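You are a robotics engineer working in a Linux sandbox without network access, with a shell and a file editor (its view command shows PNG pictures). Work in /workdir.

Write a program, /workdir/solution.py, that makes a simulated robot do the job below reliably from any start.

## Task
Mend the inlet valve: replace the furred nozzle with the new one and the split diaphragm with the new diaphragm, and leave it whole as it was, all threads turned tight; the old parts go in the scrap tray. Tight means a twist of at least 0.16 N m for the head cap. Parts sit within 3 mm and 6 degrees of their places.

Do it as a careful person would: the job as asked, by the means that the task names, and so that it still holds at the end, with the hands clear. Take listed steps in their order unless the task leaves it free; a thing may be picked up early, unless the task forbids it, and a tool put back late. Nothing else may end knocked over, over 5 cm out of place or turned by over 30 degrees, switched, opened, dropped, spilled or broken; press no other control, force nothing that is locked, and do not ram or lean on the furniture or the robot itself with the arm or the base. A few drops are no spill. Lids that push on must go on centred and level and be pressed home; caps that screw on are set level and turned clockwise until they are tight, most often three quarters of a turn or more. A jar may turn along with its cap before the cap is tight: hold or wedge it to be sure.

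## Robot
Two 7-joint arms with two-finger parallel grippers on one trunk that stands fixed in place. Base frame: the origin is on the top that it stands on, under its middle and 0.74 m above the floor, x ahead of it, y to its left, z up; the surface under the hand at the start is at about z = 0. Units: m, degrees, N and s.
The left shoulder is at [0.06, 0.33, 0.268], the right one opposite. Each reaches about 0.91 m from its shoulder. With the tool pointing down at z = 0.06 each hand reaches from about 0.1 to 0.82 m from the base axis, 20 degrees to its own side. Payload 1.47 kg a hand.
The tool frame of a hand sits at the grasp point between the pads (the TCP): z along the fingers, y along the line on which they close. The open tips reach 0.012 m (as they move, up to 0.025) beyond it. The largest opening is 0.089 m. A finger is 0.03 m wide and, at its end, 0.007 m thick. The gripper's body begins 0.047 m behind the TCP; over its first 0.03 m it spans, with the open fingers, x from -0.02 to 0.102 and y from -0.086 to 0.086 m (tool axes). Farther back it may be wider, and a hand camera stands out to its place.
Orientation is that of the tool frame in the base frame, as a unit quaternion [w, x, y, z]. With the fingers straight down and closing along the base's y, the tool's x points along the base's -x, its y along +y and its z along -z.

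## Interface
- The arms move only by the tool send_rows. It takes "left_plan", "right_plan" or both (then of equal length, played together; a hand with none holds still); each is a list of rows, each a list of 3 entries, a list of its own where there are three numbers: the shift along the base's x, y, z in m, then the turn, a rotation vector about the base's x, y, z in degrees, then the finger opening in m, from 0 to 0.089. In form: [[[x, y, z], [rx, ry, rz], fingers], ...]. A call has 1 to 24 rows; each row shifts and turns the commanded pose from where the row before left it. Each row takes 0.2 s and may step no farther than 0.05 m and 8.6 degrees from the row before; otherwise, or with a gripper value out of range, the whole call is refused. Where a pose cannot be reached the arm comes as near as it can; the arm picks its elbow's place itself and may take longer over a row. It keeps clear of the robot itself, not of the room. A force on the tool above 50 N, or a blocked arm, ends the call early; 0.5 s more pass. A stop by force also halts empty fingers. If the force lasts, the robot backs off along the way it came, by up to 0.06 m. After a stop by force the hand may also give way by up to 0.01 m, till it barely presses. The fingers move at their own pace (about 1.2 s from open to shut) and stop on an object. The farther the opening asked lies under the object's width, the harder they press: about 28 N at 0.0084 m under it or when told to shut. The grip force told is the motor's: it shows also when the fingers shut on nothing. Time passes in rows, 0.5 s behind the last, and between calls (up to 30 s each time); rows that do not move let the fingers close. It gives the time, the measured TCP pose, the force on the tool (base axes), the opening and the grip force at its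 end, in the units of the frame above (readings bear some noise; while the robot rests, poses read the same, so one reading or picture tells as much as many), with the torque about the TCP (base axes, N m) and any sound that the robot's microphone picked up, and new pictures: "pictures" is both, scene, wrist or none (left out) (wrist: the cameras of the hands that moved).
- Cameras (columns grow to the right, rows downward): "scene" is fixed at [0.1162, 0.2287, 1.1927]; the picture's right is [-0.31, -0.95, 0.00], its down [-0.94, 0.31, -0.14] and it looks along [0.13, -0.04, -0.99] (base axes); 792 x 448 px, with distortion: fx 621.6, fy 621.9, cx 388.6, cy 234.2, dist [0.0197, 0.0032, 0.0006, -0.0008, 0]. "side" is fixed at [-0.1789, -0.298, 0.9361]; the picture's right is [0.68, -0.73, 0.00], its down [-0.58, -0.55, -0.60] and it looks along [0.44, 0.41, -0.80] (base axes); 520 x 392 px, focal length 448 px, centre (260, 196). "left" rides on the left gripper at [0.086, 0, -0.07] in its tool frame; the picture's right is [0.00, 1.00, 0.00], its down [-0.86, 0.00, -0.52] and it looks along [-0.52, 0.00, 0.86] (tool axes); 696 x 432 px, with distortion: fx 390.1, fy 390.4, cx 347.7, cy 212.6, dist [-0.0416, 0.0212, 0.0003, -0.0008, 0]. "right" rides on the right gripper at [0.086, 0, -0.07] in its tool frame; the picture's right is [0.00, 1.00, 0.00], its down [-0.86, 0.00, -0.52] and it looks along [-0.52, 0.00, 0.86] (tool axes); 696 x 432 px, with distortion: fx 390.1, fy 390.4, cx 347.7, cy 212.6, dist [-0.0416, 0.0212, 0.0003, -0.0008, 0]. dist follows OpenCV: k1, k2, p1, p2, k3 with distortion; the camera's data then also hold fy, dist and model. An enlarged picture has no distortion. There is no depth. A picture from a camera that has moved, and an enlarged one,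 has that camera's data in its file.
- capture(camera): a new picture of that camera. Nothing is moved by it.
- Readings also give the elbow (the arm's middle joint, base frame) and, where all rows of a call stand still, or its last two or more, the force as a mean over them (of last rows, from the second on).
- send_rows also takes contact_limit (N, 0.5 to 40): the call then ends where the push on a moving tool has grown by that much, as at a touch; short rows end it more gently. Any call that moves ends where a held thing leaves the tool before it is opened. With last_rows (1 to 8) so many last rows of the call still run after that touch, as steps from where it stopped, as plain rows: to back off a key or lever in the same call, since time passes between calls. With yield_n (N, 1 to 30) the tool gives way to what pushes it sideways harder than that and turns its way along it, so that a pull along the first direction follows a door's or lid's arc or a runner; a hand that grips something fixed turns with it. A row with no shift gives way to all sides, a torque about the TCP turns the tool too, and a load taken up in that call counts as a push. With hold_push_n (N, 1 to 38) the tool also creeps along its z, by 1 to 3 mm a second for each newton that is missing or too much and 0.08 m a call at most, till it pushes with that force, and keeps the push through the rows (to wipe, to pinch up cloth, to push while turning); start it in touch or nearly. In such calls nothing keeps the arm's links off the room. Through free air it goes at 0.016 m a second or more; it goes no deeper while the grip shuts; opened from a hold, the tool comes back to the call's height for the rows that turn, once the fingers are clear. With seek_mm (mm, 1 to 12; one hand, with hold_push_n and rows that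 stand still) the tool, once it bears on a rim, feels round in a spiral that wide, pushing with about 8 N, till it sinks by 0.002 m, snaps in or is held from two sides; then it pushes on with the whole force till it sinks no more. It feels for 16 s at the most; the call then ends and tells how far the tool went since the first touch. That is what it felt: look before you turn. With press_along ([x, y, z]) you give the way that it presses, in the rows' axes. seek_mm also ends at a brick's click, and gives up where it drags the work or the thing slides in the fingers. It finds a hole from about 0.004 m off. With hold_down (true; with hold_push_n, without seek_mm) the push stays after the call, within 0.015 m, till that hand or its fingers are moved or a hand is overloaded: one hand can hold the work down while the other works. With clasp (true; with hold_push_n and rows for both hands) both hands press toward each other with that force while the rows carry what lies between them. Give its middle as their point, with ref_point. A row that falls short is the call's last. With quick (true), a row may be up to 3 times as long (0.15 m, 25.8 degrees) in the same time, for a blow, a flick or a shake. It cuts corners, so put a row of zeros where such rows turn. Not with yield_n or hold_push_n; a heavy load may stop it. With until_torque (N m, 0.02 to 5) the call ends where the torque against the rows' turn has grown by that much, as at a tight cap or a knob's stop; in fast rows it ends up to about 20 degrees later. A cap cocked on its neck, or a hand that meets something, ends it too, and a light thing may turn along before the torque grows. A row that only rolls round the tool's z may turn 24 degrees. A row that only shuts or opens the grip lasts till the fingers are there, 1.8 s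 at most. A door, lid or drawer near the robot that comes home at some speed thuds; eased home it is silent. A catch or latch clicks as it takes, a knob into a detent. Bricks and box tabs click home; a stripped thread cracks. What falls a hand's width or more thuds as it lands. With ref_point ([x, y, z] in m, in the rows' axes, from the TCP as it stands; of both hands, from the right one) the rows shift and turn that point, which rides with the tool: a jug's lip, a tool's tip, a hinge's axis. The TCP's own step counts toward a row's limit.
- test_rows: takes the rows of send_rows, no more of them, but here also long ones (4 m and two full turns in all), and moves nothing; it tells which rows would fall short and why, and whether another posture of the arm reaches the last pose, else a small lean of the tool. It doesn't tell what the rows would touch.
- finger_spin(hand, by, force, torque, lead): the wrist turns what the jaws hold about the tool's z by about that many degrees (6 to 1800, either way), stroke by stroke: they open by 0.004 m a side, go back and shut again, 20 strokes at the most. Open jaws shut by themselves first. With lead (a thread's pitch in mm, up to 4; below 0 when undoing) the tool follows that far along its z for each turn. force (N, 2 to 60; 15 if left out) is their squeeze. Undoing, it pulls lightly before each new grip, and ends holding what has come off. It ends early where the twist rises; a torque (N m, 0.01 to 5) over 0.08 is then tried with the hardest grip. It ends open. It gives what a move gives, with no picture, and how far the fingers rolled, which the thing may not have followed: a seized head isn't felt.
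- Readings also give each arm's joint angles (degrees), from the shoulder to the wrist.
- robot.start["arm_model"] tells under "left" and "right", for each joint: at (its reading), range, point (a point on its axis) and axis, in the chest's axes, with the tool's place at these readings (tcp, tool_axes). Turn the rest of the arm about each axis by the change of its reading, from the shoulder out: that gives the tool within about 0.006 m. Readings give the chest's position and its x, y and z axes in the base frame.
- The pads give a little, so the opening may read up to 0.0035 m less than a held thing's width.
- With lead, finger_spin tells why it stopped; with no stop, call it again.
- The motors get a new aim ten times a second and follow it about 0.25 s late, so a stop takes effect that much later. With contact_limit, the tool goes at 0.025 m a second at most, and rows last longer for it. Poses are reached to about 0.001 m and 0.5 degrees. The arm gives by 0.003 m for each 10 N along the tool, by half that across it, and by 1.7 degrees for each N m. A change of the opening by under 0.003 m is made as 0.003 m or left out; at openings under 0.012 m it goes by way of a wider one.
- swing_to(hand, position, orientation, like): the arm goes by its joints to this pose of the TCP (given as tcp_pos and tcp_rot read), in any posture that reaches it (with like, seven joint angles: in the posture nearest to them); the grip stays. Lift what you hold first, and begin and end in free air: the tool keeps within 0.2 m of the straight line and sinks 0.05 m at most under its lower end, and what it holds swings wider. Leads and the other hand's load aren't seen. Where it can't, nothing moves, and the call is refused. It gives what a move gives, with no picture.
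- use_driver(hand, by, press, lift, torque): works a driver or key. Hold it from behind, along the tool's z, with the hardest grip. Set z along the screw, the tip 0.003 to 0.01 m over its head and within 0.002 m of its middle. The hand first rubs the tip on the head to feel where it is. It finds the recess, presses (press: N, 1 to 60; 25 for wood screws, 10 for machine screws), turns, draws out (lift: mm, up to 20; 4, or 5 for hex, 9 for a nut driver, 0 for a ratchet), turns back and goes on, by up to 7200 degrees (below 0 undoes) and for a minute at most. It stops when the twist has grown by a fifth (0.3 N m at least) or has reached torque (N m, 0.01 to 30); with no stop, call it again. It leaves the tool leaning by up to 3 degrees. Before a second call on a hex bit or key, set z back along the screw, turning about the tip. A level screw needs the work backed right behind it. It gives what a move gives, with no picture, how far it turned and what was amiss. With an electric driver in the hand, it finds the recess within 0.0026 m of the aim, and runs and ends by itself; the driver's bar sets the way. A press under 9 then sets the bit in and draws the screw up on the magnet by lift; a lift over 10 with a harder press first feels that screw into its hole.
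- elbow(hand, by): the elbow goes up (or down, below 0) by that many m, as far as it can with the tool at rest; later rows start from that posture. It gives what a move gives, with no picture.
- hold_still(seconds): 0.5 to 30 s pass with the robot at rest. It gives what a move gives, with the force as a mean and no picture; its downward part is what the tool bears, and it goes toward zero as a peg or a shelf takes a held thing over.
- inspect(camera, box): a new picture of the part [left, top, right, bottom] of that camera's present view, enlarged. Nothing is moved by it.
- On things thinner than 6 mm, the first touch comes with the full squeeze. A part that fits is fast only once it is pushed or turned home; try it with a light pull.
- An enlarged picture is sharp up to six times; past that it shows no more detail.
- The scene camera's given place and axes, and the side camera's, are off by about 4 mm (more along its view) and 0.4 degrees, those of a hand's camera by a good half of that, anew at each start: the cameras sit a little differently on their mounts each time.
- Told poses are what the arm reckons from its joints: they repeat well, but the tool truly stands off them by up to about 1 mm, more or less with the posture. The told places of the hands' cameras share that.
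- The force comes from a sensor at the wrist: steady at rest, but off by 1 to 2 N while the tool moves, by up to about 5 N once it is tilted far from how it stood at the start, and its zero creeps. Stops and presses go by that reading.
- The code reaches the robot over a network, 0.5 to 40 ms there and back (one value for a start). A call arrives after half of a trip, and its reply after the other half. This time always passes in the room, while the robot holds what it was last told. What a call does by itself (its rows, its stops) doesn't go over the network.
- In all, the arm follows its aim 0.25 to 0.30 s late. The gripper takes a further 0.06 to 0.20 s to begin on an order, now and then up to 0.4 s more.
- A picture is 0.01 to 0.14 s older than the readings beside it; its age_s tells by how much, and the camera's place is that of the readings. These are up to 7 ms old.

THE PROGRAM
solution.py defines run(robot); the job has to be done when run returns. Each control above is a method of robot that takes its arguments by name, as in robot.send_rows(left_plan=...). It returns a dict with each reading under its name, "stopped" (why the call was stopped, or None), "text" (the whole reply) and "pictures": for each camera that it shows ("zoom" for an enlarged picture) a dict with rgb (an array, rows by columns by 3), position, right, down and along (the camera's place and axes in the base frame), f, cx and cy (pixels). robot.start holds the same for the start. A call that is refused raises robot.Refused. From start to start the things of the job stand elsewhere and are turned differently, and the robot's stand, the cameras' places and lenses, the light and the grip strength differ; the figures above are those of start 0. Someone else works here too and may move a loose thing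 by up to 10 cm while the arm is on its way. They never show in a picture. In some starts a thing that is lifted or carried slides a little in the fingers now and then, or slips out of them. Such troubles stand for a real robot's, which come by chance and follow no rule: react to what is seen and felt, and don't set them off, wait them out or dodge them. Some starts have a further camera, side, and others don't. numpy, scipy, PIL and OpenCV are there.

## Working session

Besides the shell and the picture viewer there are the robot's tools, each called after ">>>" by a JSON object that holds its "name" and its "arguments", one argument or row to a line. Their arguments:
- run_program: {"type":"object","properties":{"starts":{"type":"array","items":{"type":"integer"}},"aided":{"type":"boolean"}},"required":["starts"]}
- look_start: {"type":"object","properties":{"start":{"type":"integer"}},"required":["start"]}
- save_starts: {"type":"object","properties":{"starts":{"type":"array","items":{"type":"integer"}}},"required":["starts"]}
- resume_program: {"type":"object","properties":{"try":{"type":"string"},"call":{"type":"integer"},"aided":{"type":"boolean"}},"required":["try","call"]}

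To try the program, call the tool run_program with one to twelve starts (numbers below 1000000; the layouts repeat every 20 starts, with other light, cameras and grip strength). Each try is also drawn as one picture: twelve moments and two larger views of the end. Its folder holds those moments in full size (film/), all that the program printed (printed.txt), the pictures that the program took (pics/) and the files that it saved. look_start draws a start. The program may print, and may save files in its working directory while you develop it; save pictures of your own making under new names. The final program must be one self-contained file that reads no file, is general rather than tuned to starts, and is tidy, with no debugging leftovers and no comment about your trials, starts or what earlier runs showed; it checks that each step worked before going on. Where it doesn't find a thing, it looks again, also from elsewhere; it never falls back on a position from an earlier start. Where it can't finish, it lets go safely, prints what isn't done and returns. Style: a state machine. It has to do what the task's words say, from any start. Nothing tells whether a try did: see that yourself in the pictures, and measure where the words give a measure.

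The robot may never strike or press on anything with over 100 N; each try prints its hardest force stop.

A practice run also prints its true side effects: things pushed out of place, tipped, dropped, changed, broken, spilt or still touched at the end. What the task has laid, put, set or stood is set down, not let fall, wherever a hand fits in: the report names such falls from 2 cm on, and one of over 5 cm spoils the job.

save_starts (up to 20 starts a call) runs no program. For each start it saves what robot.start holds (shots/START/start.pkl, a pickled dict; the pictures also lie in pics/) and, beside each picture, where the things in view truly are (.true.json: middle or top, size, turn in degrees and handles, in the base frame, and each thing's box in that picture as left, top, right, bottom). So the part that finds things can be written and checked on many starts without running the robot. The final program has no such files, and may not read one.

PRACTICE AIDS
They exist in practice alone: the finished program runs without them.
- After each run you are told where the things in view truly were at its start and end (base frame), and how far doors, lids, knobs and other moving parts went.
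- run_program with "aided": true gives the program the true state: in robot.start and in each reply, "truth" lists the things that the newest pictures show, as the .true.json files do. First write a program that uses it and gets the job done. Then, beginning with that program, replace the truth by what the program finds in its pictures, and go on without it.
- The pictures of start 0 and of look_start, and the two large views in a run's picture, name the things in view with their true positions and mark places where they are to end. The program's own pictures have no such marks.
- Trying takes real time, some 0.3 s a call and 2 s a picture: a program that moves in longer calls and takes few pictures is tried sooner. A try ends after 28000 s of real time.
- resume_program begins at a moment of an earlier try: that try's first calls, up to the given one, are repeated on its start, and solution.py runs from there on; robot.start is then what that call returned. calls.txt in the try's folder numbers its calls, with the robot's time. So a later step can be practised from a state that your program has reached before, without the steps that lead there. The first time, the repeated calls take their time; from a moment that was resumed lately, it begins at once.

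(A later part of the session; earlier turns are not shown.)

```bash
cd /workdir; cat src/p7_job.py
```

```text
# ------------------------------------------------------------------------------------------- handling

TIGHT = 0.25    # N m: the twist that the cap is given


class Thread(Enum):
    FREE = "the cap is off its thread"
    ENGAGED = "the cap is on its thread"
    TIGHT = "the cap has been given its twist"


class Fitter:
    """Takes parts, carries them, sets them down or into the valve, and turns the cap."""

    def __init__(self, bench):
        self.bench = bench
        self.thread = Thread.ENGAGED

    def choose(self, part, starts, goals):
        """The best way to pick a part up for one of the goals, with the first of its grips that serves, or None."""
        hands = sorted(self.bench.hands, key=lambda hand: hand.arm.awkwardness(starts.poses, spun=False).min())
        for grip in part.kind.grips:
            best, bound = None, 12.0
            for hand in hands:
                pick = self.bench.planner(hand, part).pick(grip, starts, goals, bound - 0.5 * hand.idle)
                if pick:
                    best, bound = pick, pick.cost + 0.5 * hand.idle
            if best:
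                return best
        return None

    def present_places(self, part):
        return Places(part.alike(part.pose), 0.0, self.bench.seat_of(part)[1] if part.fitted else Z)

    def seat_places(self, part):
        home, way = self.bench.seat_of(part)
        return Places(part.alike(home), 0.0, way, part.seat.lean)

    def tray_places(self, part):
        bench = self.bench
        others = [other.middle for other in bench.parts if other is not part]
        poses, costs = [], []
        for x, y, rest in itertools.product((-36, 0, 36), (-12, 0, 12), part.resting(part.kind.rests)):
            point = apply(bench.tray.pose, (x * MM, y * MM, TRAY_FLOOR))
            if all(length(point - other) > 0.04 for other in others):
                poses.append(shift(*point) @ rest)
                costs.append(0.0 if x else 0.3)
        return Places(np.array(poses), np.array(costs))

    def table_places(self, part):
        """Sets of places on the table, the best first: in the part's usual rest, tipped so that it falls into
        that, in another rest from which it can be brought to those, and in any rest at all."""
        bench, kind = self.bench, part.kind
        goals = [bench.spots(part, kind.rests[:1])]
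        yield goals[0]
        if kind.tips:
            goals.append(bench.spots(part, kind.tips, above=6 * MM))
            yield goals[1]
        others = bench.spots(part, kind.rests[1:])
        if bench.holder(part) or self.choose(part, self.present_places(part), others):
            for goal in goals:
                costs = others.costs
                for _ in range(4):
                    if not (pick := self.choose(part, Places(others.poses, costs), goal)):
                        break
                    yield Places(part.alike(pick.start))
                    costs = np.where(others.poses[:, :3, 2] @ pick.start[:3, 2] > 0.85, np.inf, costs)
            yield others

    def sight_seat(self, hand, part):
        """Looks at a part's seat and corrects where the valve is. Gives the shift that this makes."""
        bench, seat = self.bench, part.seat
        valve = bench.valve.pose
        shape = Shape(*seat.host.solids, *(part.shape.at(inverse(valve) @ part.pose) if part.fitted else ()))
        view = hand.look(apply(valve, seat.mouth), 0.04)
        fit = Fit(shape, valve, [view], (3, 3, 0, 0, 0, 0), bench.scene(part))
        if fit.support < 0.25 or fit.share < 0.15:
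            raise Unseen(f"the seat of the {part.name} does not show")
        correction = fit.pose @ inverse(valve)
        for thing in (bench.valve, *(other for other in bench.parts if other.fitted)):
            thing.pose = correction @ thing.pose
        return correction

    def sight_loose(self, hand, thing):
        """Looks at a loose thing and corrects where it is. Gives the shift that this makes."""
        fit = self.bench.sighting(thing, thing.pose, [hand.look(thing.middle, thing.radius + 8 * MM)], thing.slack)
        if fit.merit < 0.35:
            thing.measured = False
            raise Trouble(f"the {thing.name} is not where it was")
        correction, thing.pose = fit.pose @ inverse(thing.pose), fit.pose
        return correction

    def sight_load(self, hand):
        """Looks how the part sits between the fingers. They squash a soft one, whose tilt then cannot be told."""
        part, pose = hand.load, hand.pose @ hand.hold
        view = hand.look(apply(pose, part.shape.middle), part.radius + 8 * MM, past_load=False)
        squashed = hand.pose @ np.diag([1, min((hand.width + 0.2 * MM) / part.grip.width, 1), 1, 1]) @ hand.hold
        across = hand.pose[:3, 1]
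        falling = aligning(hand.pose[:3, 2], across * across[2] - Z) @ hand.pose
        slack = (0.3, 0.3, 6, 0, 0 if part.grip.soft else 10, 0)
        fit = Fit(part.shape, squashed, [view], slack, self.bench.scene(), falling)
        if fit.support < 0.25:
            raise Unseen(f"the {part.name} does not show between the fingers")
        seen = fit.pose @ inverse(squashed) @ pose
        if apart(seen, pose) > 2 * MM or length(turn_between(seen, pose)) > 4:
            hand.hold = inverse(hand.pose) @ seen

    def reach_round(self, hand, part, tool):
        """Brings the open fingers round a part, after a last look at it."""
        hand.opening = part.grip.opening
        self.bench.travel(hand, backed(tool, HOVER), tool)
        tool = (self.sight_seat if part.fitted else self.sight_loose)(hand, part) @ tool
        hand.go_straight(backed(tool, HOVER - 12 * MM))
        if hand.follow(line(hand.aim, tool, 4 * MM), contact_limit=5):
            hand.go_straight(backed(tool, HOVER), 0.01)
            part.measured = part.fitted
            raise Trouble(f"the fingers met something on their way round the {part.name}")

    def take(self, part, pick):
        """Picks a part up, out of its seat if it is in it."""
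        hand, part.grip = pick.hand, pick.grip
        way, depth = (self.bench.seat_of(part)[1], part.seat.depth) if part.fitted else (Z, 0.0)
        self.reach_round(hand, part, pick.tool)
        hand.close_on(part)
        hand.load, hand.hold = part, inverse(hand.aim) @ part.pose
        if hand.follow(line(hand.aim, shift(*way * (depth + 10 * MM)) @ hand.aim, 4 * MM), contact_limit=15):
            self.let_go(hand)
            part.measured = part.fitted
            if part is self.bench.cap and part.fitted:
                self.thread = Thread.ENGAGED
            raise Trouble(f"the {part.name} does not come free")
        part.fitted, part.suspect, part.misses = False, False, 0

    def bring(self, part, choices):
        """Has a hand hold a part for the first of some sets of places that it can go to. Gives hand and place."""
        bench = self.bench
        for places in choices:
            if not bench.holder(part) and (pick := self.choose(part, self.present_places(part), places)):
                self.take(part, pick)
            if hand := bench.holder(part):
                place, _ = bench.planner(hand).visit(places, inverse(hand.hold), part.grip)
                if place is not None:
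                    return hand, place
        raise NoGrip(f"no grip suits the {part.name} as it is")

    def let_go(self, hand):
        """Opens the fingers and draws them back."""
        part = hand.load
        part.pose, part.remedy = hand.pose @ hand.hold, None
        hand.open(part.grip.opening)
        hand.go_straight(backed(hand.aim, HOVER), 0.01)

    def set_down(self, hand, place, floor=None):
        """Sets the held part down gently in a place on the table or on a loose floor."""
        part, tool = hand.load, place @ inverse(hand.hold)
        rests = part.settled(place, (0.0, TRAY_FLOOR)) is not None
        self.bench.travel(hand, raised(tool, 0.035), tool, backed(tool, HOVER))
        if floor:
            place = self.sight_loose(hand, floor) @ place
        with suppress(Unseen):
            self.sight_load(hand)
        tool = place @ inverse(hand.hold)
        if hand.follow(line(hand.aim, raised(tool, 6 * MM), 4 * MM), contact_limit=3):
            if hand.pose[2, 3] > tool[2, 3] + 12 * MM:
                self.bench.shun(place)
                raise Trouble(f"something is in the way of the {part.name}")
        else:
            hand.feel(raised(tool, -6 * MM if rests else 0.0), 2.0)
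        part.measured = False
        self.let_go(hand)
        if rests:
            part.pose, part.measured = place, True
            self.sight_loose(hand, part)

    def insert(self, hand, place):
        """Puts the held part into its seat, and looks whether it sits right."""
        bench, part, seat = self.bench, hand.load, hand.load.seat
        way, tool = bench.seat_of(part)[1], place @ inverse(hand.hold)
        peek = backed(shift(*way * (seat.depth + 10 * MM)) @ tool, 0.03)
        aside = peek @ shift(*(apply(inverse(peek) @ bench.valve.pose, seat.mouth)[:2] - seat.sight))
        planner = bench.planner(hand)
        if planner.room(aside, planner.points()) > 6 * MM and planner.reaches(aside):
            peek = aside
        bench.travel(hand, peek, tool, backed(tool, HOVER))
        with suppress(Unseen):
            place = self.sight_seat(hand, part) @ place
        self.sight_load(hand)
        tool = place @ inverse(hand.hold)
        hand.go(planner.path(shift(*way * (seat.depth + 6 * MM)) @ tool, 0.012))
        hand.feel(shift(*way * -3 * MM) @ tool, 4.0)
        if not self.press_home(hand, place, way):
            hand.go_straight(shift(*way * (seat.depth + 8 * MM)) @ hand.aim, 4 * MM)
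            raise Misfit(f"the {part.name} does not go into its seat")
        part.measured = False
        self.let_go(hand)
        view = hand.look(part.middle, part.radius + 14 * MM)
        bench.check_seat(part, [view])
        if part.suspect:
            bench.check_seat(part, [view, bench.view_of(part.middle, part.radius, 14 * MM, [view.eye])])
        if part.suspect:
            raise Misfit(f"the {part.name} does not sit right")

    def press_home(self, hand, place, way):
        """Feels round for the seat while the held part stands short of its place. Tells whether it gets there."""
        def short_and_wide():
            offset = (hand.pose @ hand.hold)[:3, 3] - place[:3, 3]
            return offset @ way, length(np.cross(offset, way))

        allowed, before = hand.load.seat.short, np.inf
        if short_and_wide()[0] > allowed:
            with suppress(Unseen):
                self.sight_load(hand)
        short, wide = short_and_wide()[0], 0.0
        while allowed < short < before - MM and wide < 3 * MM:
            hand.seek(-way)
            before, (short, wide) = short, short_and_wide()
        return short < allowed + 1.5 * MM and wide < 6 * MM

    def put_aside(self, part):
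        self.set_down(*self.bring(part, self.table_places(part)))

    def scrap(self, part):
        self.set_down(*self.bring(part, [self.tray_places(part)]), self.bench.tray)

    def fit(self, part):
        self.insert(*self.bring(part, [self.seat_places(part)]))

    def shove(self, part):
        """Moves a part that cannot be taken where it lies along the table, pinched anyhow or pushed."""
        part.remedy, part.misses = None, 0
        hand, move = self.bench.best_hand(lambda hand: self.bench.planner(hand, part).shove(part))
        if move is None:
            part.measured = False
            raise NoGrip(f"no hand gets at the {part.name}")
        start, end, opening = move
        hand.set_fingers(opening)
        self.bench.travel(hand, backed(start, HOVER), start, end)
        part.measured = False
        hand.feel(start, 4.0, 4 * MM)
        if apart(hand.pose, start) < 4 * MM:
            hand.set_fingers(0.0)
            hand.feel(end, 8.0, 4 * MM)
            hand.set_fingers(opening)
            part.pose = shift(*(hand.pose - start)[:2, 3]) @ part.pose
        hand.go_straight(backed(hand.aim, HOVER), 0.01)

    @contextmanager
    def hand_round(self, cap):
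        """Keeps a hand round the cap in the valve. Gives it and the tool's pose in the cap's frame."""
        hand, tool = self.bench.best_hand(lambda hand: self.bench.planner(hand, cap).twisting_grip(cap))
        if tool is None:
            raise Trouble("no hand can turn the cap")
        self.reach_round(hand, cap, tool)
        self.thread = Thread.ENGAGED
        try:
            yield hand, inverse(cap.pose) @ hand.aim
        finally:
            hand.open(cap.grip.opening)
            hand.go_straight(backed(hand.aim, HOVER))

    def turns_in(self, cap):
        """By how many turns the cap is reckoned to be down its thread."""
        return (self.bench.seat_of(cap)[0][2, 3] - cap.pose[2, 3]) / CAP_LEAD

    def twist(self, hand, grasp, start, end, step, **limits):
        """Turns the gripped cap from one angle to another, following its thread. Tells whether that was stopped."""
        cap, before = self.bench.cap, hand.pose
        turns_in = self.turns_in(cap)
        goal = raised(cap.pose, np.clip((end - start) / 360, turns_in - CAP_TURNS, turns_in) * CAP_LEAD)
        stopped = hand.follow(line(hand.aim, goal @ turn(Z, end) @ grasp, 0.01, step), **limits)
        turned = turn_between(before, hand.pose)[2] / 360
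        cap.pose = raised(cap.pose, np.clip(turned, turns_in - CAP_TURNS, turns_in) * CAP_LEAD)
        return stopped

    def regrip(self, hand, grasp, at):
        """Grips the cap anew at an angle. Gives what the twist read while the fingers were open."""
        cap = self.bench.cap
        hand.open(cap.grip.opening)
        hand.go(line(hand.aim, cap.pose @ turn(Z, at) @ grasp, 0.01, 22))
        hand.settle()
        zero = hand.torque[2]
        hand.close_on(cap)
        return zero

    @staticmethod
    def lifts(hand):
        """Whether what the hand grips follows a light pull."""
        hand.settle()
        rest, force = hand.aim, hand.force[2]
        hand.follow([raised(rest, k * MM) for k in (1, 2, 3)])
        hand.settle()
        pull = force - hand.force[2]
        hand.follow([rest])
        return pull < 2.5

    def unscrew(self, cap):
        """Turns the cap until a light pull lifts it, and leaves it there."""
        with self.hand_round(cap) as (hand, grasp):
            for _ in range(28):
                self.regrip(hand, grasp, -STROKE)
                if self.twist(hand, grasp, -STROKE, STROKE, 15, until_torque=1.2):
                    raise Trouble("the cap does not turn")
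                if self.turns_in(cap) < 0.04 and self.lifts(hand):
                    self.thread = Thread.FREE
                    return
            raise Trouble("the cap does not come off its thread")

    def tighten(self, cap):
        """Runs the cap down its thread, and then creeps up to the twist that it needs."""
        with self.hand_round(cap) as (hand, grasp):
            for _ in range(28):
                zero = self.regrip(hand, grasp, STROKE)
                step = 10 if self.turns_in(cap) < CAP_TURNS - 0.6 else 4
                if not self.twist(hand, grasp, STROKE, -STROKE, step, until_torque=0.08):
                    hand.settle()
                    if hand.torque[2] - zero < 0.07:
                        continue
                for at in np.arange(turn_between(cap.pose @ grasp, hand.aim)[2], -STROKE - 10, -2):
                    hand.settle()
                    if hand.torque[2] - zero > TIGHT:
                        cap.suspect = self.turns_in(cap) < CAP_TURNS - 0.5
                        if cap.suspect:
                            raise Misfit("the cap sticks before it is down")
                        self.thread = Thread.TIGHT
                        return
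                    self.twist(hand, grasp, at, at - 2, 3)
            cap.suspect = True
            raise Misfit("the cap does not get tight")


# -------------------------------------------------------------------------------------- state machine

class State(Enum):
    SURVEY = "survey the table"
    FIND = "find the {}"
    UNSCREW = "unscrew the {}"
    PUT_ASIDE = "put the {} aside"
    SHOVE = "shove the {} into the open"
    SCRAP = "put the {} in the scrap tray"
    FIT = "fit the {}"
    TIGHTEN = "tighten the {}"
    CHECK = "check the finished work"
    DONE = "nothing"


class Job:
    """The state machine. Each state acts on one thing; what is then known of the things decides the next state."""

    TRIES, STEPS = 8, 100

    def __init__(self, robot):
        self.bench = Bench(robot)
        self.fitter = fitter = Fitter(self.bench)
        self.troubles = (Trouble, robot.Refused)
        self.failures = Counter()
        self.surveyed = self.checked = False
        self.actions = {State.SURVEY: self.survey, State.FIND: self.find, State.UNSCREW: fitter.unscrew,
                        State.PUT_ASIDE: fitter.put_aside, State.SHOVE: fitter.shove, State.SCRAP: fitter.scrap,
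                        State.FIT: fitter.fit, State.TIGHTEN: fitter.tighten, State.CHECK: self.check}

    @property
    def stack(self):
        """The parts in the valve, the innermost first."""
        return [part for part in self.bench.parts if part.fitted]

    def next_state(self):
        """The next state and its thing. A part left in the fingers by a failure gets every second try as it is."""
        bench = self.bench
        if not self.surveyed:
            return State.SURVEY, bench.valve
        for thing in (*bench.parts, bench.tray):
            if not thing.measured:
                return State.FIND, thing
        state, part = self.next_work()
        for other in bench.parts:
            if other.remedy:
                return other.remedy, other
            if bench.holder(other) and (other is not part or self.failures[state, part] % 2 == 0):
                return State.PUT_ASIDE, other
        return state, part

    def next_work(self):
        """Strips the valve down to what may stay in it, and builds it up from there."""
        bench, stack = self.bench, self.stack
        wanted = [part for part in bench.parts if part not in bench.scrap]
        for part in bench.scrap:
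            if not part.fitted and (bench.holder(part) or not bench.in_tray(part)):
                return State.SCRAP, part
        for part in wanted:
            if not part.fitted and not bench.holder(part) and part.middle[2] > BODY.low[2]:
                return State.PUT_ASIDE, part
        if stack != wanted[:len(stack)] or any(part.suspect for part in stack):
            if stack[-1] is bench.cap and self.fitter.thread is not Thread.FREE:
                return State.UNSCREW, bench.cap
            return State.SCRAP if stack[-1] in bench.scrap else State.PUT_ASIDE, stack[-1]
        if bench.cap.fitted and self.fitter.thread is not Thread.TIGHT:
            return State.TIGHTEN, bench.cap
        if stack != wanted:
            return State.FIT, wanted[len(stack)]
        return State.DONE if self.checked else State.CHECK, bench.valve

    def survey(self, valve):
        bench = self.bench
        for hand in bench.hands:
            hand.go_straight(raised(hand.aim, max(hand.home[2, 3] - hand.aim[2, 3], 0)))
        for hand in bench.hands:
            hand.swing_home()
        views = bench.tour()
        valve.shape = WHOLE_VALVE
        if not bench.locate(valve, views):
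            raise Trouble("the valve is nowhere to be seen")
        for thing in (bench.leaflet, bench.tray, bench.block):
            bench.locate(thing, views)
        valve.shape = STAND
        for part in bench.parts:
            if part not in bench.spares:
                part.pose = valve.pose @ (CAP_POSE if part is bench.cap else part.seat.pose)
                part.fitted = part.measured = True
        bench.map_table(views)
        self.surveyed = True

    def find(self, thing):
        if isinstance(thing, Part):
            self.bench.find(thing)
        elif not self.bench.locate(thing, self.bench.tour()):
            raise Trouble(f"the {thing.name} is nowhere to be seen")

    def check(self, valve):
        """Looks once more at the tray and at the top of the valve."""
        bench = self.bench
        view = bench.view_of(bench.tray.middle, bench.tray.radius, 0.01)
        for thing in (bench.tray, *bench.scrap):
            thing.measured = bench.sighting(thing, thing.pose, [view], thing.slack).merit > 0.35
        view = bench.view_of(apply(valve.pose, PIN_SEAT.mouth), 0.06, 1.0)
        for part in (bench.float, bench.pin):
            bench.check_seat(part, [view])
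        self.checked = True

    def react(self, state, part, trouble):
        """Notes what a failure with a part calls for, beyond another try."""
        count, below = self.failures[state, part], [other for other in self.stack if other is not part]
        if isinstance(trouble, Misfit) and count % 2 == 0 and below:
            below[-1].suspect = True
        if state is State.SHOVE and isinstance(trouble, NoGrip):
            for other in self.bench.neighbours(part):
                other.remedy = State.PUT_ASIDE
        if state not in (State.PUT_ASIDE, State.SCRAP, State.FIT) or part.fitted:
            return
        part.misses += 1
        stuck = part.misses >= 3 or (isinstance(trouble, NoGrip) and state is State.PUT_ASIDE)
        if stuck and not self.bench.holder(part) and part.middle[2] < BODY.low[2]:
            part.remedy = State.SHOVE
        elif isinstance(trouble, (NoGrip, Misfit)):
            part.remedy = State.PUT_ASIDE

    def let_go_safely(self):
        """Sets down what a hand still holds, wherever it first touches if need be, and takes both hands away."""
        for hand in self.bench.hands:
            if hand.load:
                with suppress(*self.troubles):
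                    self.fitter.put_aside(hand.load)
            if hand.load:
                with suppress(*self.troubles):
                    hand.feel(raised(hand.aim, -hand.aim[2, 3]), 2.0, 5 * MM)
                    self.fitter.let_go(hand)
        for hand in self.bench.hands:
            with suppress(*self.troubles):
                self.bench.park(hand)

    def undone(self):
        bench = self.bench
        steps = [(State.SCRAP, part) for part in bench.scrap
                 if not (part.measured and bench.tray.measured and bench.in_tray(part))]
        steps += [(State.FIT, part) for part in bench.parts
                  if part not in bench.scrap and not (part.fitted and part.measured)]
        if self.fitter.thread is not Thread.TIGHT:
            steps.append((State.TIGHTEN, bench.cap))
        return [state.value.format(thing.name) for state, thing in steps] or [State.CHECK.value]

    def run(self):
        for _ in range(self.STEPS):
            state, thing = step = self.next_state()
            if state is State.DONE or self.failures[step] >= self.TRIES:
                break
            try:
                self.actions[state](thing)
            except self.troubles as trouble:
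                print(f"Could not {state.value.format(thing.name)}: {trouble}.")
                self.failures[step] += 1
                self.react(state, thing, trouble)
        self.let_go_safely()
        print("The valve is mended." if state is State.DONE else "Not done: " + "; ".join(self.undone()) + ".")


def run(robot):
    Job(robot).run()
```

```bash
cd /workdir; cat src/p6_bench.py
```

```text
# -------------------------------------------------------------------------------------------- finding

STATIONS = ((-20, 0.46), (0, 0.22), (60, 0.38))    # azimuth inwards and radius of the survey's pictures


def attitudes(part, point, views, blobs):
    """Poses near the point in which a part's patch would show as these blobs: the best few, and those of each rest."""
    axis, tilts = (Y, range(0, 181, 15)) if part.is_round else (X, (-90, 0, 90))
    slope = np.vstack([(view.project(point + np.eye(3) * MM) - view.project(point)).T / MM for view in views])
    centres = np.concatenate([blob.mean(0) for blob in blobs])
    matches = []
    for tilt, yaw in itertools.product(tilts, range(0, 360, 15)):
        if part.is_round and yaw and not tilt % 180:
            continue
        pose = shift(*point) @ turn(Z, yaw) @ turn(axis, tilt) @ shift(*-part.patch.middle)
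        for _ in range(3):
            masks = [view.silhouette([(part.patch, pose)]) for view in views]
            moments = [cv2.moments(mask.astype(np.uint8)) for mask in masks]
            shown = np.array([m[key] / max(m["m00"], 1) for m in moments for key in ("m10", "m01")])
            pose = shift(*np.linalg.lstsq(slope, centres - shown, rcond=None)[0]) @ pose
        shared = [mask[blob[:, 1], blob[:, 0]].sum() for mask, blob in zip(masks, blobs)]
        overlap = sum(both / (m["m00"] + len(blob) - both) for both, m, blob in zip(shared, moments, blobs))
        sunk = max(-apply(pose, part.shape.corners)[:, 2].min() - 2 * MM, 0)
        matches.append((overlap - 30 * sunk, tilt, pose))
    poses, taken = [], Counter()
    for _, tilt, pose in sorted(matches, key=lambda match: -match[0]):
        if len(poses) < 5 or (abs(tilt) in part.kind.rests and taken[tilt] < 4):
            poses.append(pose)
            taken[tilt] += 1
    return poses


class Bench:
    """The things on the table, the hands, and the looking that tells where the things are."""

    def __init__(self, robot):
        self.hands = [Hand(robot, side) for side in ("right", "left")]
        self.valve = Thing("valve", STAND, "blue", BASE.solids[0], Shape(FLOAT_ARM.at(FLOAT_POSE)[0]))
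        self.tray = Thing("scrap tray", TRAY, "red", Box((-74, 74), (-54, 54), (0, 30)))
        self.block = Thing("spares block", BLOCK, "wood", BLOCK.solids[0])
        self.leaflet = Thing("leaflet", LEAFLET, "white", LEAFLET.solids[0], Shape(LEAFLET.solids[1]))
        self.wall = Thing("wall", WALL, "white")
        self.old_nozzle = Part("furred nozzle", "nozzle", "brown")
        self.new_nozzle = Part("new nozzle", "nozzle", "red")
        self.ring = Part("seat ring", "ring", "pale")
        self.old_diaphragm = Part("split diaphragm", "diaphragm", "grey")
        self.new_diaphragm = Part("new diaphragm", "diaphragm", "black")
        self.cap = Part("head cap", "cap", "white")
        self.float = Part("float arm", "float", "blue")
        self.pin = Part("pivot pin", "pin", "orange")
        self.spares = [self.new_nozzle, self.new_diaphragm]
        self.scrap = [self.old_nozzle, self.old_diaphragm]
        self.parts = [self.old_nozzle, self.new_nozzle, self.ring, self.old_diaphragm, self.new_diaphragm,
                      self.cap, self.float, self.pin]     # in the order in which they go on
        self.things = [self.valve, self.tray, self.block, self.leaflet, self.wall, *self.parts]
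        self.overview = []                             # the last views of the whole table
        self.bare = np.zeros(PLAN.shape[:2], bool)     # where the plan shows bare table
        self.extent = PLAN[[0, -1], [0, -1]]           # two opposite corners of the table

    def scene(self, *without):
        left_out = [*without, *(hand.load for hand in self.hands)]
        return [(ROBOT, np.eye(4))] + [(thing.shape, thing.pose) for thing in self.things
                                       if thing.pose is not None and thing not in left_out]

    def planner(self, hand, *without):
        return Planner(hand, self.scene(*without))

    def holder(self, part):
        return next((hand for hand in self.hands if hand.load is part), None)

    def best_hand(self, plan):
        """The hand for which plan(hand) gives the cheapest result, and that result, which may be None."""
        offers = [(*plan(hand), hand) for hand in [hand for hand in self.hands if hand.load] or self.hands]
        result, _, hand = min(offers, key=lambda offer: offer[1] + 0.5 * offer[2].idle)
        return hand, result

    def park(self, hand):
        if not hand.idle:
            hand.go(self.planner(hand).path(hand.home))

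    def travel(self, hand, goal, *onward):
        """Takes a hand to a pose through free air, if it can reach that and the poses that are to follow."""
        for other in self.hands:
            if other is not hand:
                self.park(other)
        path = self.planner(hand).path(goal)
        if not hand.can_follow(path, onward):
            hand.arm.refused += [goal, *onward]
            raise Trouble(f"the {hand.side} hand cannot reach its goal")
        hand.go(path)

    def view_of(self, point, radius, margin, earlier=()):
        """A view of a ball round the point, from whichever hand gets the better one."""
        hiders = self.scene(*(thing for thing in self.things if not thing.measured))
        hand, pose = self.best_hand(lambda hand: self.planner(hand).outlook(point, radius, earlier, hiders))
        if pose is None:
            raise Trouble("no camera can be brought to look there")
        if not hand.load:
            hand.opening = LOOKING
        self.travel(hand, pose)
        return hand.look(point, radius + margin)

    def tour(self):
        """Views of the whole table, from high above all things. The cameras are calibrated on the way."""
        views = []
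        for hand in reversed(self.hands):
            if hand.load:
                continue
            hand.opening, seen = LOOKING, []
            for azimuth, radius in STATIONS:
                self.travel(hand, hand.arm.pose(azimuth * hand.arm.inward, radius, 0.46, 0, 0, -10))
                seen.append(hand.look())
            views += hand.calibrate(seen)
        self.overview = views
        return views

    def colouring(self, thing, pose, views):
        """How much of a thing's patch has its colour in the views, were it at that pose."""
        scene = self.scene(thing)
        shares = [view.filling(thing.patch, pose, thing.colour, scene) for view in views]
        shares = [share for share in shares if share is not None]
        return float(np.mean(shares)) if shares else 0.0

    def sighting(self, thing, pose, views, slack, frame=None):
        """The fit of a thing near a pose, with its merit: what its edges and its colour say for it.

        The float arm's long edges fit wherever it lies along them, so it is judged by its weakest freedom.
        """
        fit = Fit(thing.shape, pose, views, slack, self.scene(thing), frame)
        edges = fit.weakest if thing is self.float else fit.support
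        fit.merit = edges * np.sqrt(min(self.colouring(thing, fit.pose, views) / 0.6, 1.0))
        return fit

    def locate(self, thing, views):
        """Looks for an upright thing all over the views. Tells whether it was found."""
        places = sorted(upright_places(thing.outline, views, 8), key=lambda p: -self.colouring(thing, p, views))
        fits = [self.sighting(thing, place, views, (10, 10, 0, 0, 0, 3)) for place in places[:3]]
        rough = max(fits, key=lambda fit: fit.merit).pose
        fits += [self.sighting(thing, rough @ turn(Z, flip), views, (20, 20, 0, 0, 0, 3)) for flip in (0, 180)]
        best = max(fits, key=lambda fit: fit.merit)
        thing.measured = best.merit > 0.4
        if thing.measured:
            thing.pose = best.pose
        return thing.measured

    def map_table(self, views):
        """Finds where the table is bare and where it ends. A wall is taken to stand behind it."""
        votes = 0.0
        for view in views:
            open_to_view = view.unscreened & ~view.silhouette(self.scene())
            votes += on_plan(view, np.where(view.coloured("table"), 1, -1).astype(np.float32) * open_to_view, 0.0)
        self.bare = cv2.medianBlur((votes > 0.3).astype(np.uint8), 7) > 0
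        if self.bare.mean() < 0.1:
            raise Trouble("the table does not show")
        self.extent = np.percentile(PLAN[self.bare], (0.02, 99.98), axis=0)
        self.wall.pose = shift(self.extent[1, 0])

    def shun(self, place):
        """Notes that the table is not bare at a place."""
        self.bare &= np.linalg.norm(PLAN - place[:2, 3], axis=2) > 0.04

    def spots(self, part, tilts, above=0.0):
        """Places for a part on bare table, well away from all other things and near the valve."""
        free = self.bare.astype(np.uint8)
        for shape, pose in self.scene(part):
            for hull in shape.hulls:
                cv2.fillConvexPoly(free, cv2.convexHull(cells(apply(pose, hull))), 0)
        room = cv2.distanceTransform(free, cv2.DIST_L2, 5) * CELL
        grid = PLAN[::7, ::7][room[::7, ::7] > 0.03]
        turned = part.resting(tilts)
        outline = part.shape.skin(length(part.shape.size) / 6)
        clear = np.array([sample(room, cells(apply(pose, outline)[None, :, :2] + grid[:, None])).min(1)
                          for pose in turned]).T
        tools = np.array([shift(*point) @ turn(X, 180) for point in grid])
        reach = np.min([hand.arm.awkwardness(tools, spun=False) + hand.idle for hand in self.hands], 0)
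        reach += 20 * np.maximum(0.25 - np.linalg.norm(grid, axis=1), 0)
        costs = (np.maximum(0.085 - clear, 0) / 0.025 + np.where(clear < 0.02, np.inf, 0)
                 + (reach + 2 * np.linalg.norm(grid - self.valve.pose[:2, 3], axis=1))[:, None])
        poses, prices = [], []
        while len(poses) < 8 * len(turned) and np.isfinite(costs).any():
            k = np.argmin(costs.min(1))
            poses += [shift(*grid[k], above) @ pose for pose in turned]
            prices += list(costs[k])
            costs[np.linalg.norm(grid - grid[k], axis=1) < 0.07] = np.inf
        if not poses:
            raise Trouble(f"there is no room on the table for the {part.name}")
        return Places(np.array(poses), np.array(prices))

    def patches(self, part, view, height):
        """The patches in a view that may be the part at that height: their places, pixels and likelihoods."""
        floors = [self.valve, self.block, self.tray, *(other for other in self.parts if other.fitted)]
        masked = (view.silhouette(self.scene(part, *(floor for floor in floors if floor.colour != part.colour)), 3)
                  | view.silhouette(self.scene(part), 3, above=height + 0.025))
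        ground = (view.coloured("table") | view.coloured("wood")).astype(np.float32)
        found = []
        for pixels in view.blobs(part.colour, masked):
            centre = pixels.mean(0)
            point = view.on_level(centre, height)[0]
            size = len(pixels) / view.scale(point) ** 2 / (0.75 * np.sort(part.patch.size)[1:].prod())
            if 0.15 < size < 2.0 and (point[:2] > self.extent[0]).all() and (point[:2] < self.extent[1]).all():
                around = centre + Round.circle(0.75 * part.patch.size.max() * view.scale(point), 0, 24)[:, :2]
                found.append((point, pixels, min(size, 1 / size) * (0.1 + sample(ground, around).mean())))
        return found

    def candidates(self, part, views):
        """Points on the table where the part may lie, the likeliest first."""
        height = part.patch.size.min() / 2
        found = [(point, odds) for view in views for point, _, odds in self.patches(part, view, height)]
        points = []
        while found:
            point, _ = max(found, key=lambda a: a[1] + sum(b[1] for b in found if length(a[0] - b[0]) < 0.03))
            found = [other for other in found if length(other[0] - point) > 0.04]
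            points.append(point)
        return points

    def measure(self, part, pose, views):
        """The fit of a part near a pose: lying still, unless it shows much better tilted or off the ground."""
        fit = self.sighting(part, pose, views, (3, 3, 3, 10, 10, 0 if part.is_round else 10), pose)
        rest = part.settled(fit.pose, self.levels(apply(fit.pose, part.shape.middle)))
        if rest is not None and self.sighting(part, rest, views, (3, 3, 3, 0, 0, 3)).merit > 0.8 * fit.merit:
            fit.pose = rest
        else:
            fit.merit *= 0.9
        if Obstacles([(BASE, self.valve.pose)]).clearance(apply(fit.pose, part.shape.corners)) < -4 * MM:
            fit.merit *= 0.3
        return fit

    def examine(self, part, about):
        """Measures a part that may lie about a point, from two sides. Tells whether it is there.

        Its patches of colour suggest how it lies. Where they fail, each way of lying still is tried on the edges.
        """
        point, views, blobs, fits = about, [], [], []
        for margin in (0.035, 0.02):
            views.append(self.view_of(point, part.radius, margin, [view.eye for view in views]))
            if patches := self.patches(part, views[-1], point[2]):
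                point, pixels, _ = max(patches, key=lambda patch: patch[2] / (0.03 + length(patch[0] - point)))
                blobs.append(pixels)
        if len(blobs) == len(views):
            fits = [self.measure(part, pose, views) for pose in attitudes(part, point, views, blobs)]
        for fit in fits:
            fit.merit *= np.mean([view.silhouette([(part.shape, fit.pose)], 3)[blob[:, 1], blob[:, 0]].mean()
                                  for view, blob in zip(views, blobs)])
        if all(fit.merit < 0.5 for fit in fits):
            rests = [shift(*(about - apply(rest, part.patch.middle))[:2], self.levels(about)[0]) @ rest
                     for rest in part.resting(part.kind.rests, range(0, 180 if part.is_round else 360, 30))]
            rough = [self.sighting(part, rest, views, (40, 40, 0, 0, 0, 20)) for rest in rests]
            fits += [self.measure(part, fit.pose, views) for fit in rough if fit.merit > 0.55 and fit.share > 0.4]
        best = max(fits, key=lambda fit: fit.merit, default=None)
        if best and best.merit > 0.35:
            part.pose, part.measured, part.sought = best.pose, True, []
        else:
            part.sought.append(about)
        return part.measured

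    def levels(self, point):
        """The heights on which a part may stand at a point: the valve's plate, the tray, the table or the block."""
        for thing in (self.valve, self.tray):
            slab = thing.shape.solids[0]
            if thing.measured and (np.abs(apply(inverse(thing.pose @ slab.frame), point)) < slab.half)[:2].all():
                return [2 * slab.half[2]]
        return [0.0, BLOCK.high[2]]

    def seat_of(self, part):
        """The part's pose in its seat, and the direction in which it comes out."""
        return self.valve.pose @ part.seat.pose, self.valve.pose[:3, :3] @ part.seat.way

    def askew(self, part, home, views):
        if not part.seat.askew:
            return False
        fit = Fit(part.shape, home, views, (4, 4, 0, 8, 8, 0), self.scene(part))
        return angle(fit.pose[:3, 2], home[:3, 2]) > part.seat.askew

    def check_seat(self, part, views):
        """Notes from some views whether a part is in its seat, and whether it is home there."""
        home, _ = self.seat_of(part)
        fit = self.sighting(part, home, views, part.slack)
        host = Fit(part.seat.host, self.valve.pose, views, (3, 3, 0, 0, 0, 0), [(part.shape, fit.pose)])
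        error = apart(fit.pose, host.pose @ part.seat.pose if host.support > 0.5 and host.share > 0.3 else home)
        part.fitted = part.measured = fit.merit > 0.35 and error < 6 * MM
        part.suspect = part.fitted and (error > part.seat.play or self.askew(part, home, views))
        if part.suspect and len(views) > 1:
            fit = Fit(part.shape, fit.pose, views, (3, 3, 3, 10, 10, 0), self.scene(part))
        if part.fitted:
            part.pose = fit.pose if part.suspect else home

    def find_on_valve(self, part, point):
        """Looks for a part that was last known near the valve's top: in its seat, part way in, or lying there."""
        home, way = self.seat_of(part)
        self.check_seat(part, [self.view_of(apply(home, part.shape.middle), part.radius, 0.01)])
        if not part.measured and self.examine(part, point):
            offset = part.pose[:3, 3] - home[:3, 3]
            out, tilt = offset @ way, angle(part.pose[:3, 2], home[:3, 2])
            part.fitted = length(offset - out * way) < 4 * MM and out < part.seat.depth + 3 * MM and tilt < 12
            part.suspect = part.fitted and out > 3 * MM

    def search(self, part, points):
        """Examines a few of the points, first those at which the part has been sought least."""
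        points.sort(key=lambda point: sum(length(point - other) < 0.03 for other in part.sought))
        return any(self.examine(part, point) for point in points[:4])

    def find(self, part):
        """Looks for a part round where it last was, then all over the table, and closely on the valve's plate."""
        part.fitted, height = False, part.patch.size.min() / 2
        if part.pose is None:
            points = self.candidates(part, self.overview)
        else:
            last = part.middle
            if length(last - apply(self.seat_of(part)[0], part.shape.middle)) < 0.1:
                self.find_on_valve(part, last)
            if part.measured:
                return
            under = np.array([*last[:2], height])
            points = [*self.candidates(part, [self.view_of(under, 0.12, 1.0)])[:3], under]
        plate = [apply(self.valve.pose, (x, y, height)) for y in np.linspace(-0.2, 0.02, 5) for x in (-0.022, 0.022)]
        if not (self.search(part, points) or self.search(part, self.candidates(part, self.tour())[:3] + plate)):
            raise Trouble(f"the {part.name} is nowhere to be seen")

    def in_tray(self, part):
        local = apply(inverse(self.tray.pose), part.middle)
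        return bool((np.abs(local) < TRAY.high).all())

    def neighbours(self, part):
        """The loose parts that lie near enough to this one to be in a hand's way."""
        return [other for other in self.parts if other is not part and not other.fitted
                and length(other.middle - part.middle) < other.radius + 0.05]
```

```bash
cd /workdir; cat src/p5_plan.py
```

```text
# ------------------------------------------------------------------------------------------- planning

HOVER = 50 * MM
STROKE = 45.0
SHOVES = (50 * MM, 85 * MM)
TOUCHING = 1.4 * MM


class Places(NamedTuple):
    """Poses that a part may have, what each costs, the direction in which it comes and goes, and how far the
    tool may lean there."""
    poses: np.ndarray
    costs: object = 0.0
    way: np.ndarray = Z
    lean: float = 90.0


class Pick(NamedTuple):
    """A way to pick a part up."""
    hand: Hand
    grip: Grip
    start: np.ndarray     # the part's pose
    tool: np.ndarray      # the tool's pose
    cost: float


def cheapest(guesses, extra, patience, bound=np.inf):
    """The index and cost of the best choice, where extra(index) is added to a guess but is slow to work out."""
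    best, least, since = None, bound, 0
    for index in np.argsort(guesses):
        if guesses[index] >= least - 0.05 or since > patience:
            break
        cost, since = guesses[index] + extra(index), since + (best is not None)
        if cost < least:
            best, least, since = index, cost, 0
    return best, (np.inf if best is None else least)


def fouls(grip, pose):
    """Whether the hand, at a pose in a part's frame, comes too near what it has to avoid of that part."""
    local = inverse(grip.avoid.frame) @ pose
    return any(grip.avoid.distance(apply(local, points)).min() < gap
               for points, gap in ((finger_points(grip), MM), (PALM.skin(14 * MM), 7 * MM)))


@lru_cache(maxsize=None)
def grasps(grip):
    """The tool's poses in a part's frame that give the pads enough of it, each with a cost."""
    found = []
    heights = np.linspace(*grip.between, 41)
    aheads, depths = np.arange(-15 * MM, 15.5 * MM, grip.step), np.arange(-3 * MM, 16 * MM, grip.step / 2)
    for flip, pitch, ahead, deep in itertools.product(grip.flips, grip.pitches, aheads, depths):
        pose = (shift(z=heights.mean()) @ turn(Z, flip) @ turn(Y, 180 + pitch)
                @ shift(ahead, 0, deep - fingertip(grip.width)))
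        x, _, z = apply(inverse(pose), np.outer(heights, Z)).T
        inside = np.minimum(15 * MM - np.abs(x), fingertip(grip.width) - MM - z)
        held, pose = (inside > 0).mean() * np.ptp(heights), grip.frame @ pose
        if held < 0.55 * grip.enough or inside.max() < 3 * MM or (grip.avoid and fouls(grip, pose)):
            continue
        found.append((pose, 2 * max(1 - held / grip.enough, 0) + 0.4 * max(1 - inside.max() / (7 * MM), 0)
                      + abs(ahead) / (60 * MM) + abs(deep) / (200 * MM) + flip / 90))
    return np.array([pose for pose, _ in found]), np.array([cost for _, cost in found])


@lru_cache(maxsize=None)
def finger_points(grip):
    """Points on the fingers, both open for a grip and shut."""
    return np.vstack([fingers(round(opening, 4)).skin(4.5 * MM) for opening in (grip.opening, grip.width)])


@lru_cache(maxsize=None)
def tip_points(grip):
    """A few points on the ends of the fingers, both open for a grip and shut."""
    return np.array([(x * MM, side * (opening / 2 + y * MM), fingertip(opening) - z * MM)
                     for opening, y in ((grip.width, 2), (grip.opening, 7)) for side in (-1, 1)
                     for x, z in ((-16, 20), (-16, 0), (-6, 0), (6, 0), (16, 0), (16, 20))])


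def pinches(part):
    """The tool's poses and openings with which the fingers straddle a part, however it lies."""
    patch = apply(part.pose, part.patch.skin(4 * MM))
    for yaw, lean, ahead in itertools.product(range(0, 360, 15), range(-40, 61, 10), (3 * MM, -4 * MM)):
        local = apply(turn(Z, -yaw), patch)
        low, high = local.min(0), local.max(0)
        opening = high[1] - low[1] + 8 * MM
        lowest_corner = (*(low + high)[:2] / 2 + (ahead * np.sign(lean), 0), low[2] + 3 * MM)
        if opening < WIDE_OPEN:
            yield (turn(Z, yaw) @ shift(*lowest_corner) @ turn(Y, -lean) @ turn(X, 180)
                   @ shift(16 * MM * np.sign(lean), 0, -fingertip(opening / 2))), opening


def pushes(part, yaw):
    """The tool's poses and openings with which the shut fingers stand behind a part, to push it that way."""
    points = fingers(0.0).skin(5 * MM)
    tips, itself = points[points[:, 2] > 0], Obstacles([(part.shape, part.pose)])
    local = apply(turn(Z, -yaw) @ part.pose, part.patch.corners)
    behind = turn(Z, yaw) @ shift(local[:, 0].min() - 18 * MM, local[:, 1].mean())
    for sideways, forwards, spin in itertools.product(range(-50, 51, 25), range(-60, 21, 20), range(0, 360, 90)):
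        pose = behind @ turn((sideways, forwards, 0)) @ turn(Z, spin) @ turn(X, 180) @ shift(z=-fingertip(0.0))
        pose = raised(pose, local[:, 2].min() + 3 * MM - apply(pose, tips)[:, 2].min())
        if itself.clearance(apply(pose, points)) > 2 * MM:
            yield pose, 0.0


class Obstacles:
    """The table and the things in a scene."""

    def __init__(self, scene):
        self.solids = [(solid, inverse(pose @ solid.frame)) for shape, pose in scene for solid in shape.solids]
        hulls = [apply(pose, hull) for shape, pose in scene for hull in shape.hulls]
        self.lows, self.highs = np.array([h.min(0) for h in hulls]), np.array([h.max(0) for h in hulls])

    def clearance(self, points, enough=0.025):
        """How far a set of points, or each of several sets, keeps from the table and the scene."""
        room, flat = np.minimum(points[..., 2], enough), points.reshape(-1, 3)
        near = ((self.lows < flat.max(0) + enough) & (self.highs > flat.min(0) - enough)).all(1)
        for k in np.flatnonzero(near):
            close = ((points > self.lows[k] - enough) & (points < self.highs[k] + enough)).all(-1)
            if close.any():
                solid, back = self.solids[k]
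                room[close] = np.minimum(room[close], solid.distance(apply(back, points[close])))
        return room.min(-1)


class Planner(Obstacles):
    """Chooses grips and paths that keep a hand clear of the obstacles."""

    def __init__(self, hand, scene):
        super().__init__(scene)
        self.hand, self.arm = hand, hand.arm
        self.least = -MM if hand.load else TOUCHING     # the least room round a part; less will do once it is held

    def room(self, pose, points):
        """The clearance of the hand at a pose; points are those of its fingers and its load."""
        palm = self.clearance(apply(pose, PALM.skin(14 * MM)), 0.03) - 5 * MM
        return palm if palm < 0 else min(palm, self.clearance(apply(pose, points)))

    def reaches(self, pose):
        joints = self.arm.solve(pose)
        return joints is not None and self.clearance(self.arm.wrist(joints), 0.07) > 0.06

    def crowding(self, pose, grip, way):
        """The cost of having the fingers round a part at this pose, and of getting there and away."""
        points = finger_points(grip)
        own = self.room(pose, points)
        if own < self.least:
            return np.inf
        around = [backed(pose, d) for d in (8 * MM, 25 * MM, HOVER)] + [shift(*way * d) @ pose for d in (0.02, HOVER)]
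        room = min(self.room(other, points) for other in around)
        if room < self.least or not all(self.reaches(other) for other in (pose, around[2], around[4])):
            return np.inf
        return max(9 * MM - room, 0) / (5 * MM) + max(TOUCHING - own, 0) / MM

    def guesses(self, places, grasp, grip):
        """A quick estimate of what each of the places costs, which rules out most of those that leave no room."""
        poses = places.poses @ grasp
        lowest = (poses[:, 2, :3] @ PALM.corners.T).min(1) + poses[:, 2, 3]
        allowed = (lowest > 4 * MM) & (-poses[:, 2, 2] > np.cos(np.radians(places.lean)))
        costs = np.where(allowed, self.arm.awkwardness(poses) + places.costs, np.inf)
        best = np.argsort(costs)[:min(np.isfinite(costs).sum(), 72)]
        result = np.full(len(poses), np.inf)
        if len(best):
            tips = tip_points(grip) @ poses[best, :3, :3].transpose(0, 2, 1) + poses[best, None, :3, 3]
            result[best] = np.where(self.clearance(tips, 3 * MM) < self.least, np.inf, costs[best])
        return result

    def visit(self, places, grasp, grip):
        """The best of the places for a part that is held with this grasp, and its cost."""
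        best, cost = cheapest(self.guesses(places, grasp, grip),
                              lambda k: self.crowding(places.poses[k] @ grasp, grip, places.way), 6)
        return (None if best is None else places.poses[best]), cost

    def pick(self, grip, starts, goals, bound):
        """The best way to pick a part up from one of the starts so that it can be put in one of the goals."""
        poses, costs = grasps(grip)
        guesses = np.full((len(poses), 2), np.inf)
        guesses[:, 0] = [self.guesses(starts, pose, grip).min() for pose in poses]
        for k in np.flatnonzero(costs + guesses[:, 0] < bound):
            guesses[k, 1] = self.guesses(goals, poses[k], grip).min()
        found = {}

        def extra(k):
            found[k], cost = self.visit(starts, poses[k], grip)
            return cost if found[k] is None else cost + self.visit(goals, poses[k], grip)[1] - guesses[k].sum()

        best, cost = cheapest(costs + guesses.sum(1), extra, 20, bound)
        return None if best is None else Pick(self.hand, grip, found[best], found[best] @ poses[best], cost)

    def twisting_grip(self, cap):
        """The tool's pose on the cap in the middle of a stroke, and the cost."""
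        grasp = shift(z=cap.grip.between.mean() + fingertip(cap.grip.width) - 3 * MM) @ turn(Y, 180)
        strokes = np.array([cap.alike(cap.pose) @ turn(Z, by) @ grasp for by in (0, -STROKE, STROKE)])
        best, cost = cheapest(self.arm.awkwardness(strokes).max(1),
                              lambda k: max(self.crowding(other, cap.grip, Z) for other in strokes[:, k]), 24)
        return (None if best is None else strokes[0, best]), cost

    def passes(self, poses, opening):
        """Whether the hand can take each of the poses, with its fingers so far open and half as far."""
        points = np.vstack([fingers(round(width, 3)).skin(5 * MM) for width in {opening, opening / 2}])
        return (np.isfinite(self.arm.awkwardness(np.array(poses))).all()
                and all(self.room(pose, points) > TOUCHING for pose in poses) and all(map(self.reaches, poses)))

    def shove(self, part):
        """The first and last pose and the opening that move a part along the table into the open, and the cost."""
        def feasible(starts):
            return [(pose, opening, self.arm.awkwardness(pose)) for pose, opening in starts
                    if self.passes([pose, backed(pose, 0.02), backed(pose, HOVER)], opening)]

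        body = apply(raised(part.pose, 3 * MM), part.shape.skin(6 * MM))
        anyway, moves, costs = feasible(pinches(part)), [], []
        for yaw in range(0, 360, 20):
            strokes = [stroke for stroke in np.outer(SHOVES, turn(Z, yaw)[:3, 0])
                       if self.clearance(body + np.linspace(0, stroke, 8)[:, None]).min() > 0]
            starts = anyway + feasible(pushes(part, yaw)) if strokes else []
            for stroke in strokes:
                openness = self.clearance(np.array([[*(part.middle + stroke)[:2], 0.1]]), 0.1)
                moves += [(pose, shift(*stroke) @ pose, opening) for pose, opening, _ in starts]
                costs += [cost + (30 * opening or 3) - 80 * openness for _, opening, cost in starts]

        def extra(k):
            start, end, opening = moves[k]
            return 0.0 if self.passes([backed(end, HOVER), *line(start, end, 0.02)], opening) else np.inf

        best, cost = cheapest(np.array(costs), extra, 0)
        return (None if best is None else moves[best]), cost

    def outlook(self, point, radius, earlier, hiders):
        """A pose from which the camera sees all round the point, and from another side than the earlier eyes."""
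        poses = np.array([shift(*point) @ turn(Z, spin) @ turn(Y, 180 + lean) @ shift(-0.02 + 0.22 * height, 0, -height)
                          for spin in range(0, 360, 20) for lean in (0, -20, 20)
                          for height in np.array([0.11, 0.18, 0.28]) + radius])
        eyes = (poses @ self.hand.mount)[:, :3, 3]
        guesses = self.arm.awkwardness(poses) + 4 * np.linalg.norm(eyes - point, axis=1)
        for eye in earlier:
            parallax = np.degrees(np.arccos(np.clip(unit(eyes - point) @ unit(eye - point), -1, 1)))
            guesses += np.maximum(50 - parallax, 0) / 15
        probes = point + Round.circle(min(radius, 0.02), 0.004, 8)

        def extra(k):
            if self.room(poses[k], self.points()) < 0.02 or not self.reaches(poses[k]):
                return np.inf
            return 4 * hidden(probes, eyes[k], hiders).mean()

        best, cost = cheapest(guesses, extra, 25)
        return (None if best is None else poses[best]), cost

    def points(self):
        """Points on the fingers as they are, and on what they hold."""
        points = fingers(round(self.hand.width, 3)).skin(7 * MM)
        if self.hand.load:
            points = np.vstack([points, apply(self.hand.hold, self.hand.load.shape.skin(6 * MM))])
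        return points

    def doorway(self, pose, points):
        """The pose, or one behind it along the tool where that gives the hand a clearer way up."""
        def room(door):
            return min(8 * MM, *(self.room(raised(door, height), points) for height in np.arange(0.03, 0.2, 0.02)))

        return pose if room(pose) > 4 * MM else max((backed(pose, back) for back in (0, 0.04, 0.08, 0.12)), key=room)

    def sweeps(self, corners, step):
        """Poses along the legs between the corners."""
        legs = [leg for leg in zip(corners, corners[1:]) if not np.allclose(*leg)] or [corners[-2:]]
        return [pose for leg in legs for pose in self.arm.sweep(*leg, step)]

    def path(self, goal, step=0.03):
        """A path up, across and down to the goal, as low as keeps well clear on the way across."""
        def room(*corners):
            return min(self.room(pose, points) for pose in self.sweeps(corners, 0.015))

        start, points = self.hand.aim, self.points()
        needed = min(4 * MM, self.room(start, points) - MM, self.room(goal, points) - MM)
        way_out, way_in = self.doorway(start, points), self.doorway(goal, points)
        best, most = None, 4 * MM
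        for height in np.arange(min(max(start[2, 3], goal[2, 3]), 0.24), 0.51, 0.025):
            first, last = (raised(door, max(height - door[2, 3], 0)) for door in (way_out, way_in))
            if most >= 0.02 or min(room(start, way_out, first), room(last, way_in, goal)) < needed:
                break
            if (across := room(first, last)) > most:
                best, most = (start, way_out, first, last, way_in, goal), across
        if best is None:
            self.arm.refused.append(goal)
            raise Trouble(f"no clear path for the {self.hand.side} hand")
        return self.sweeps(best, step)
```

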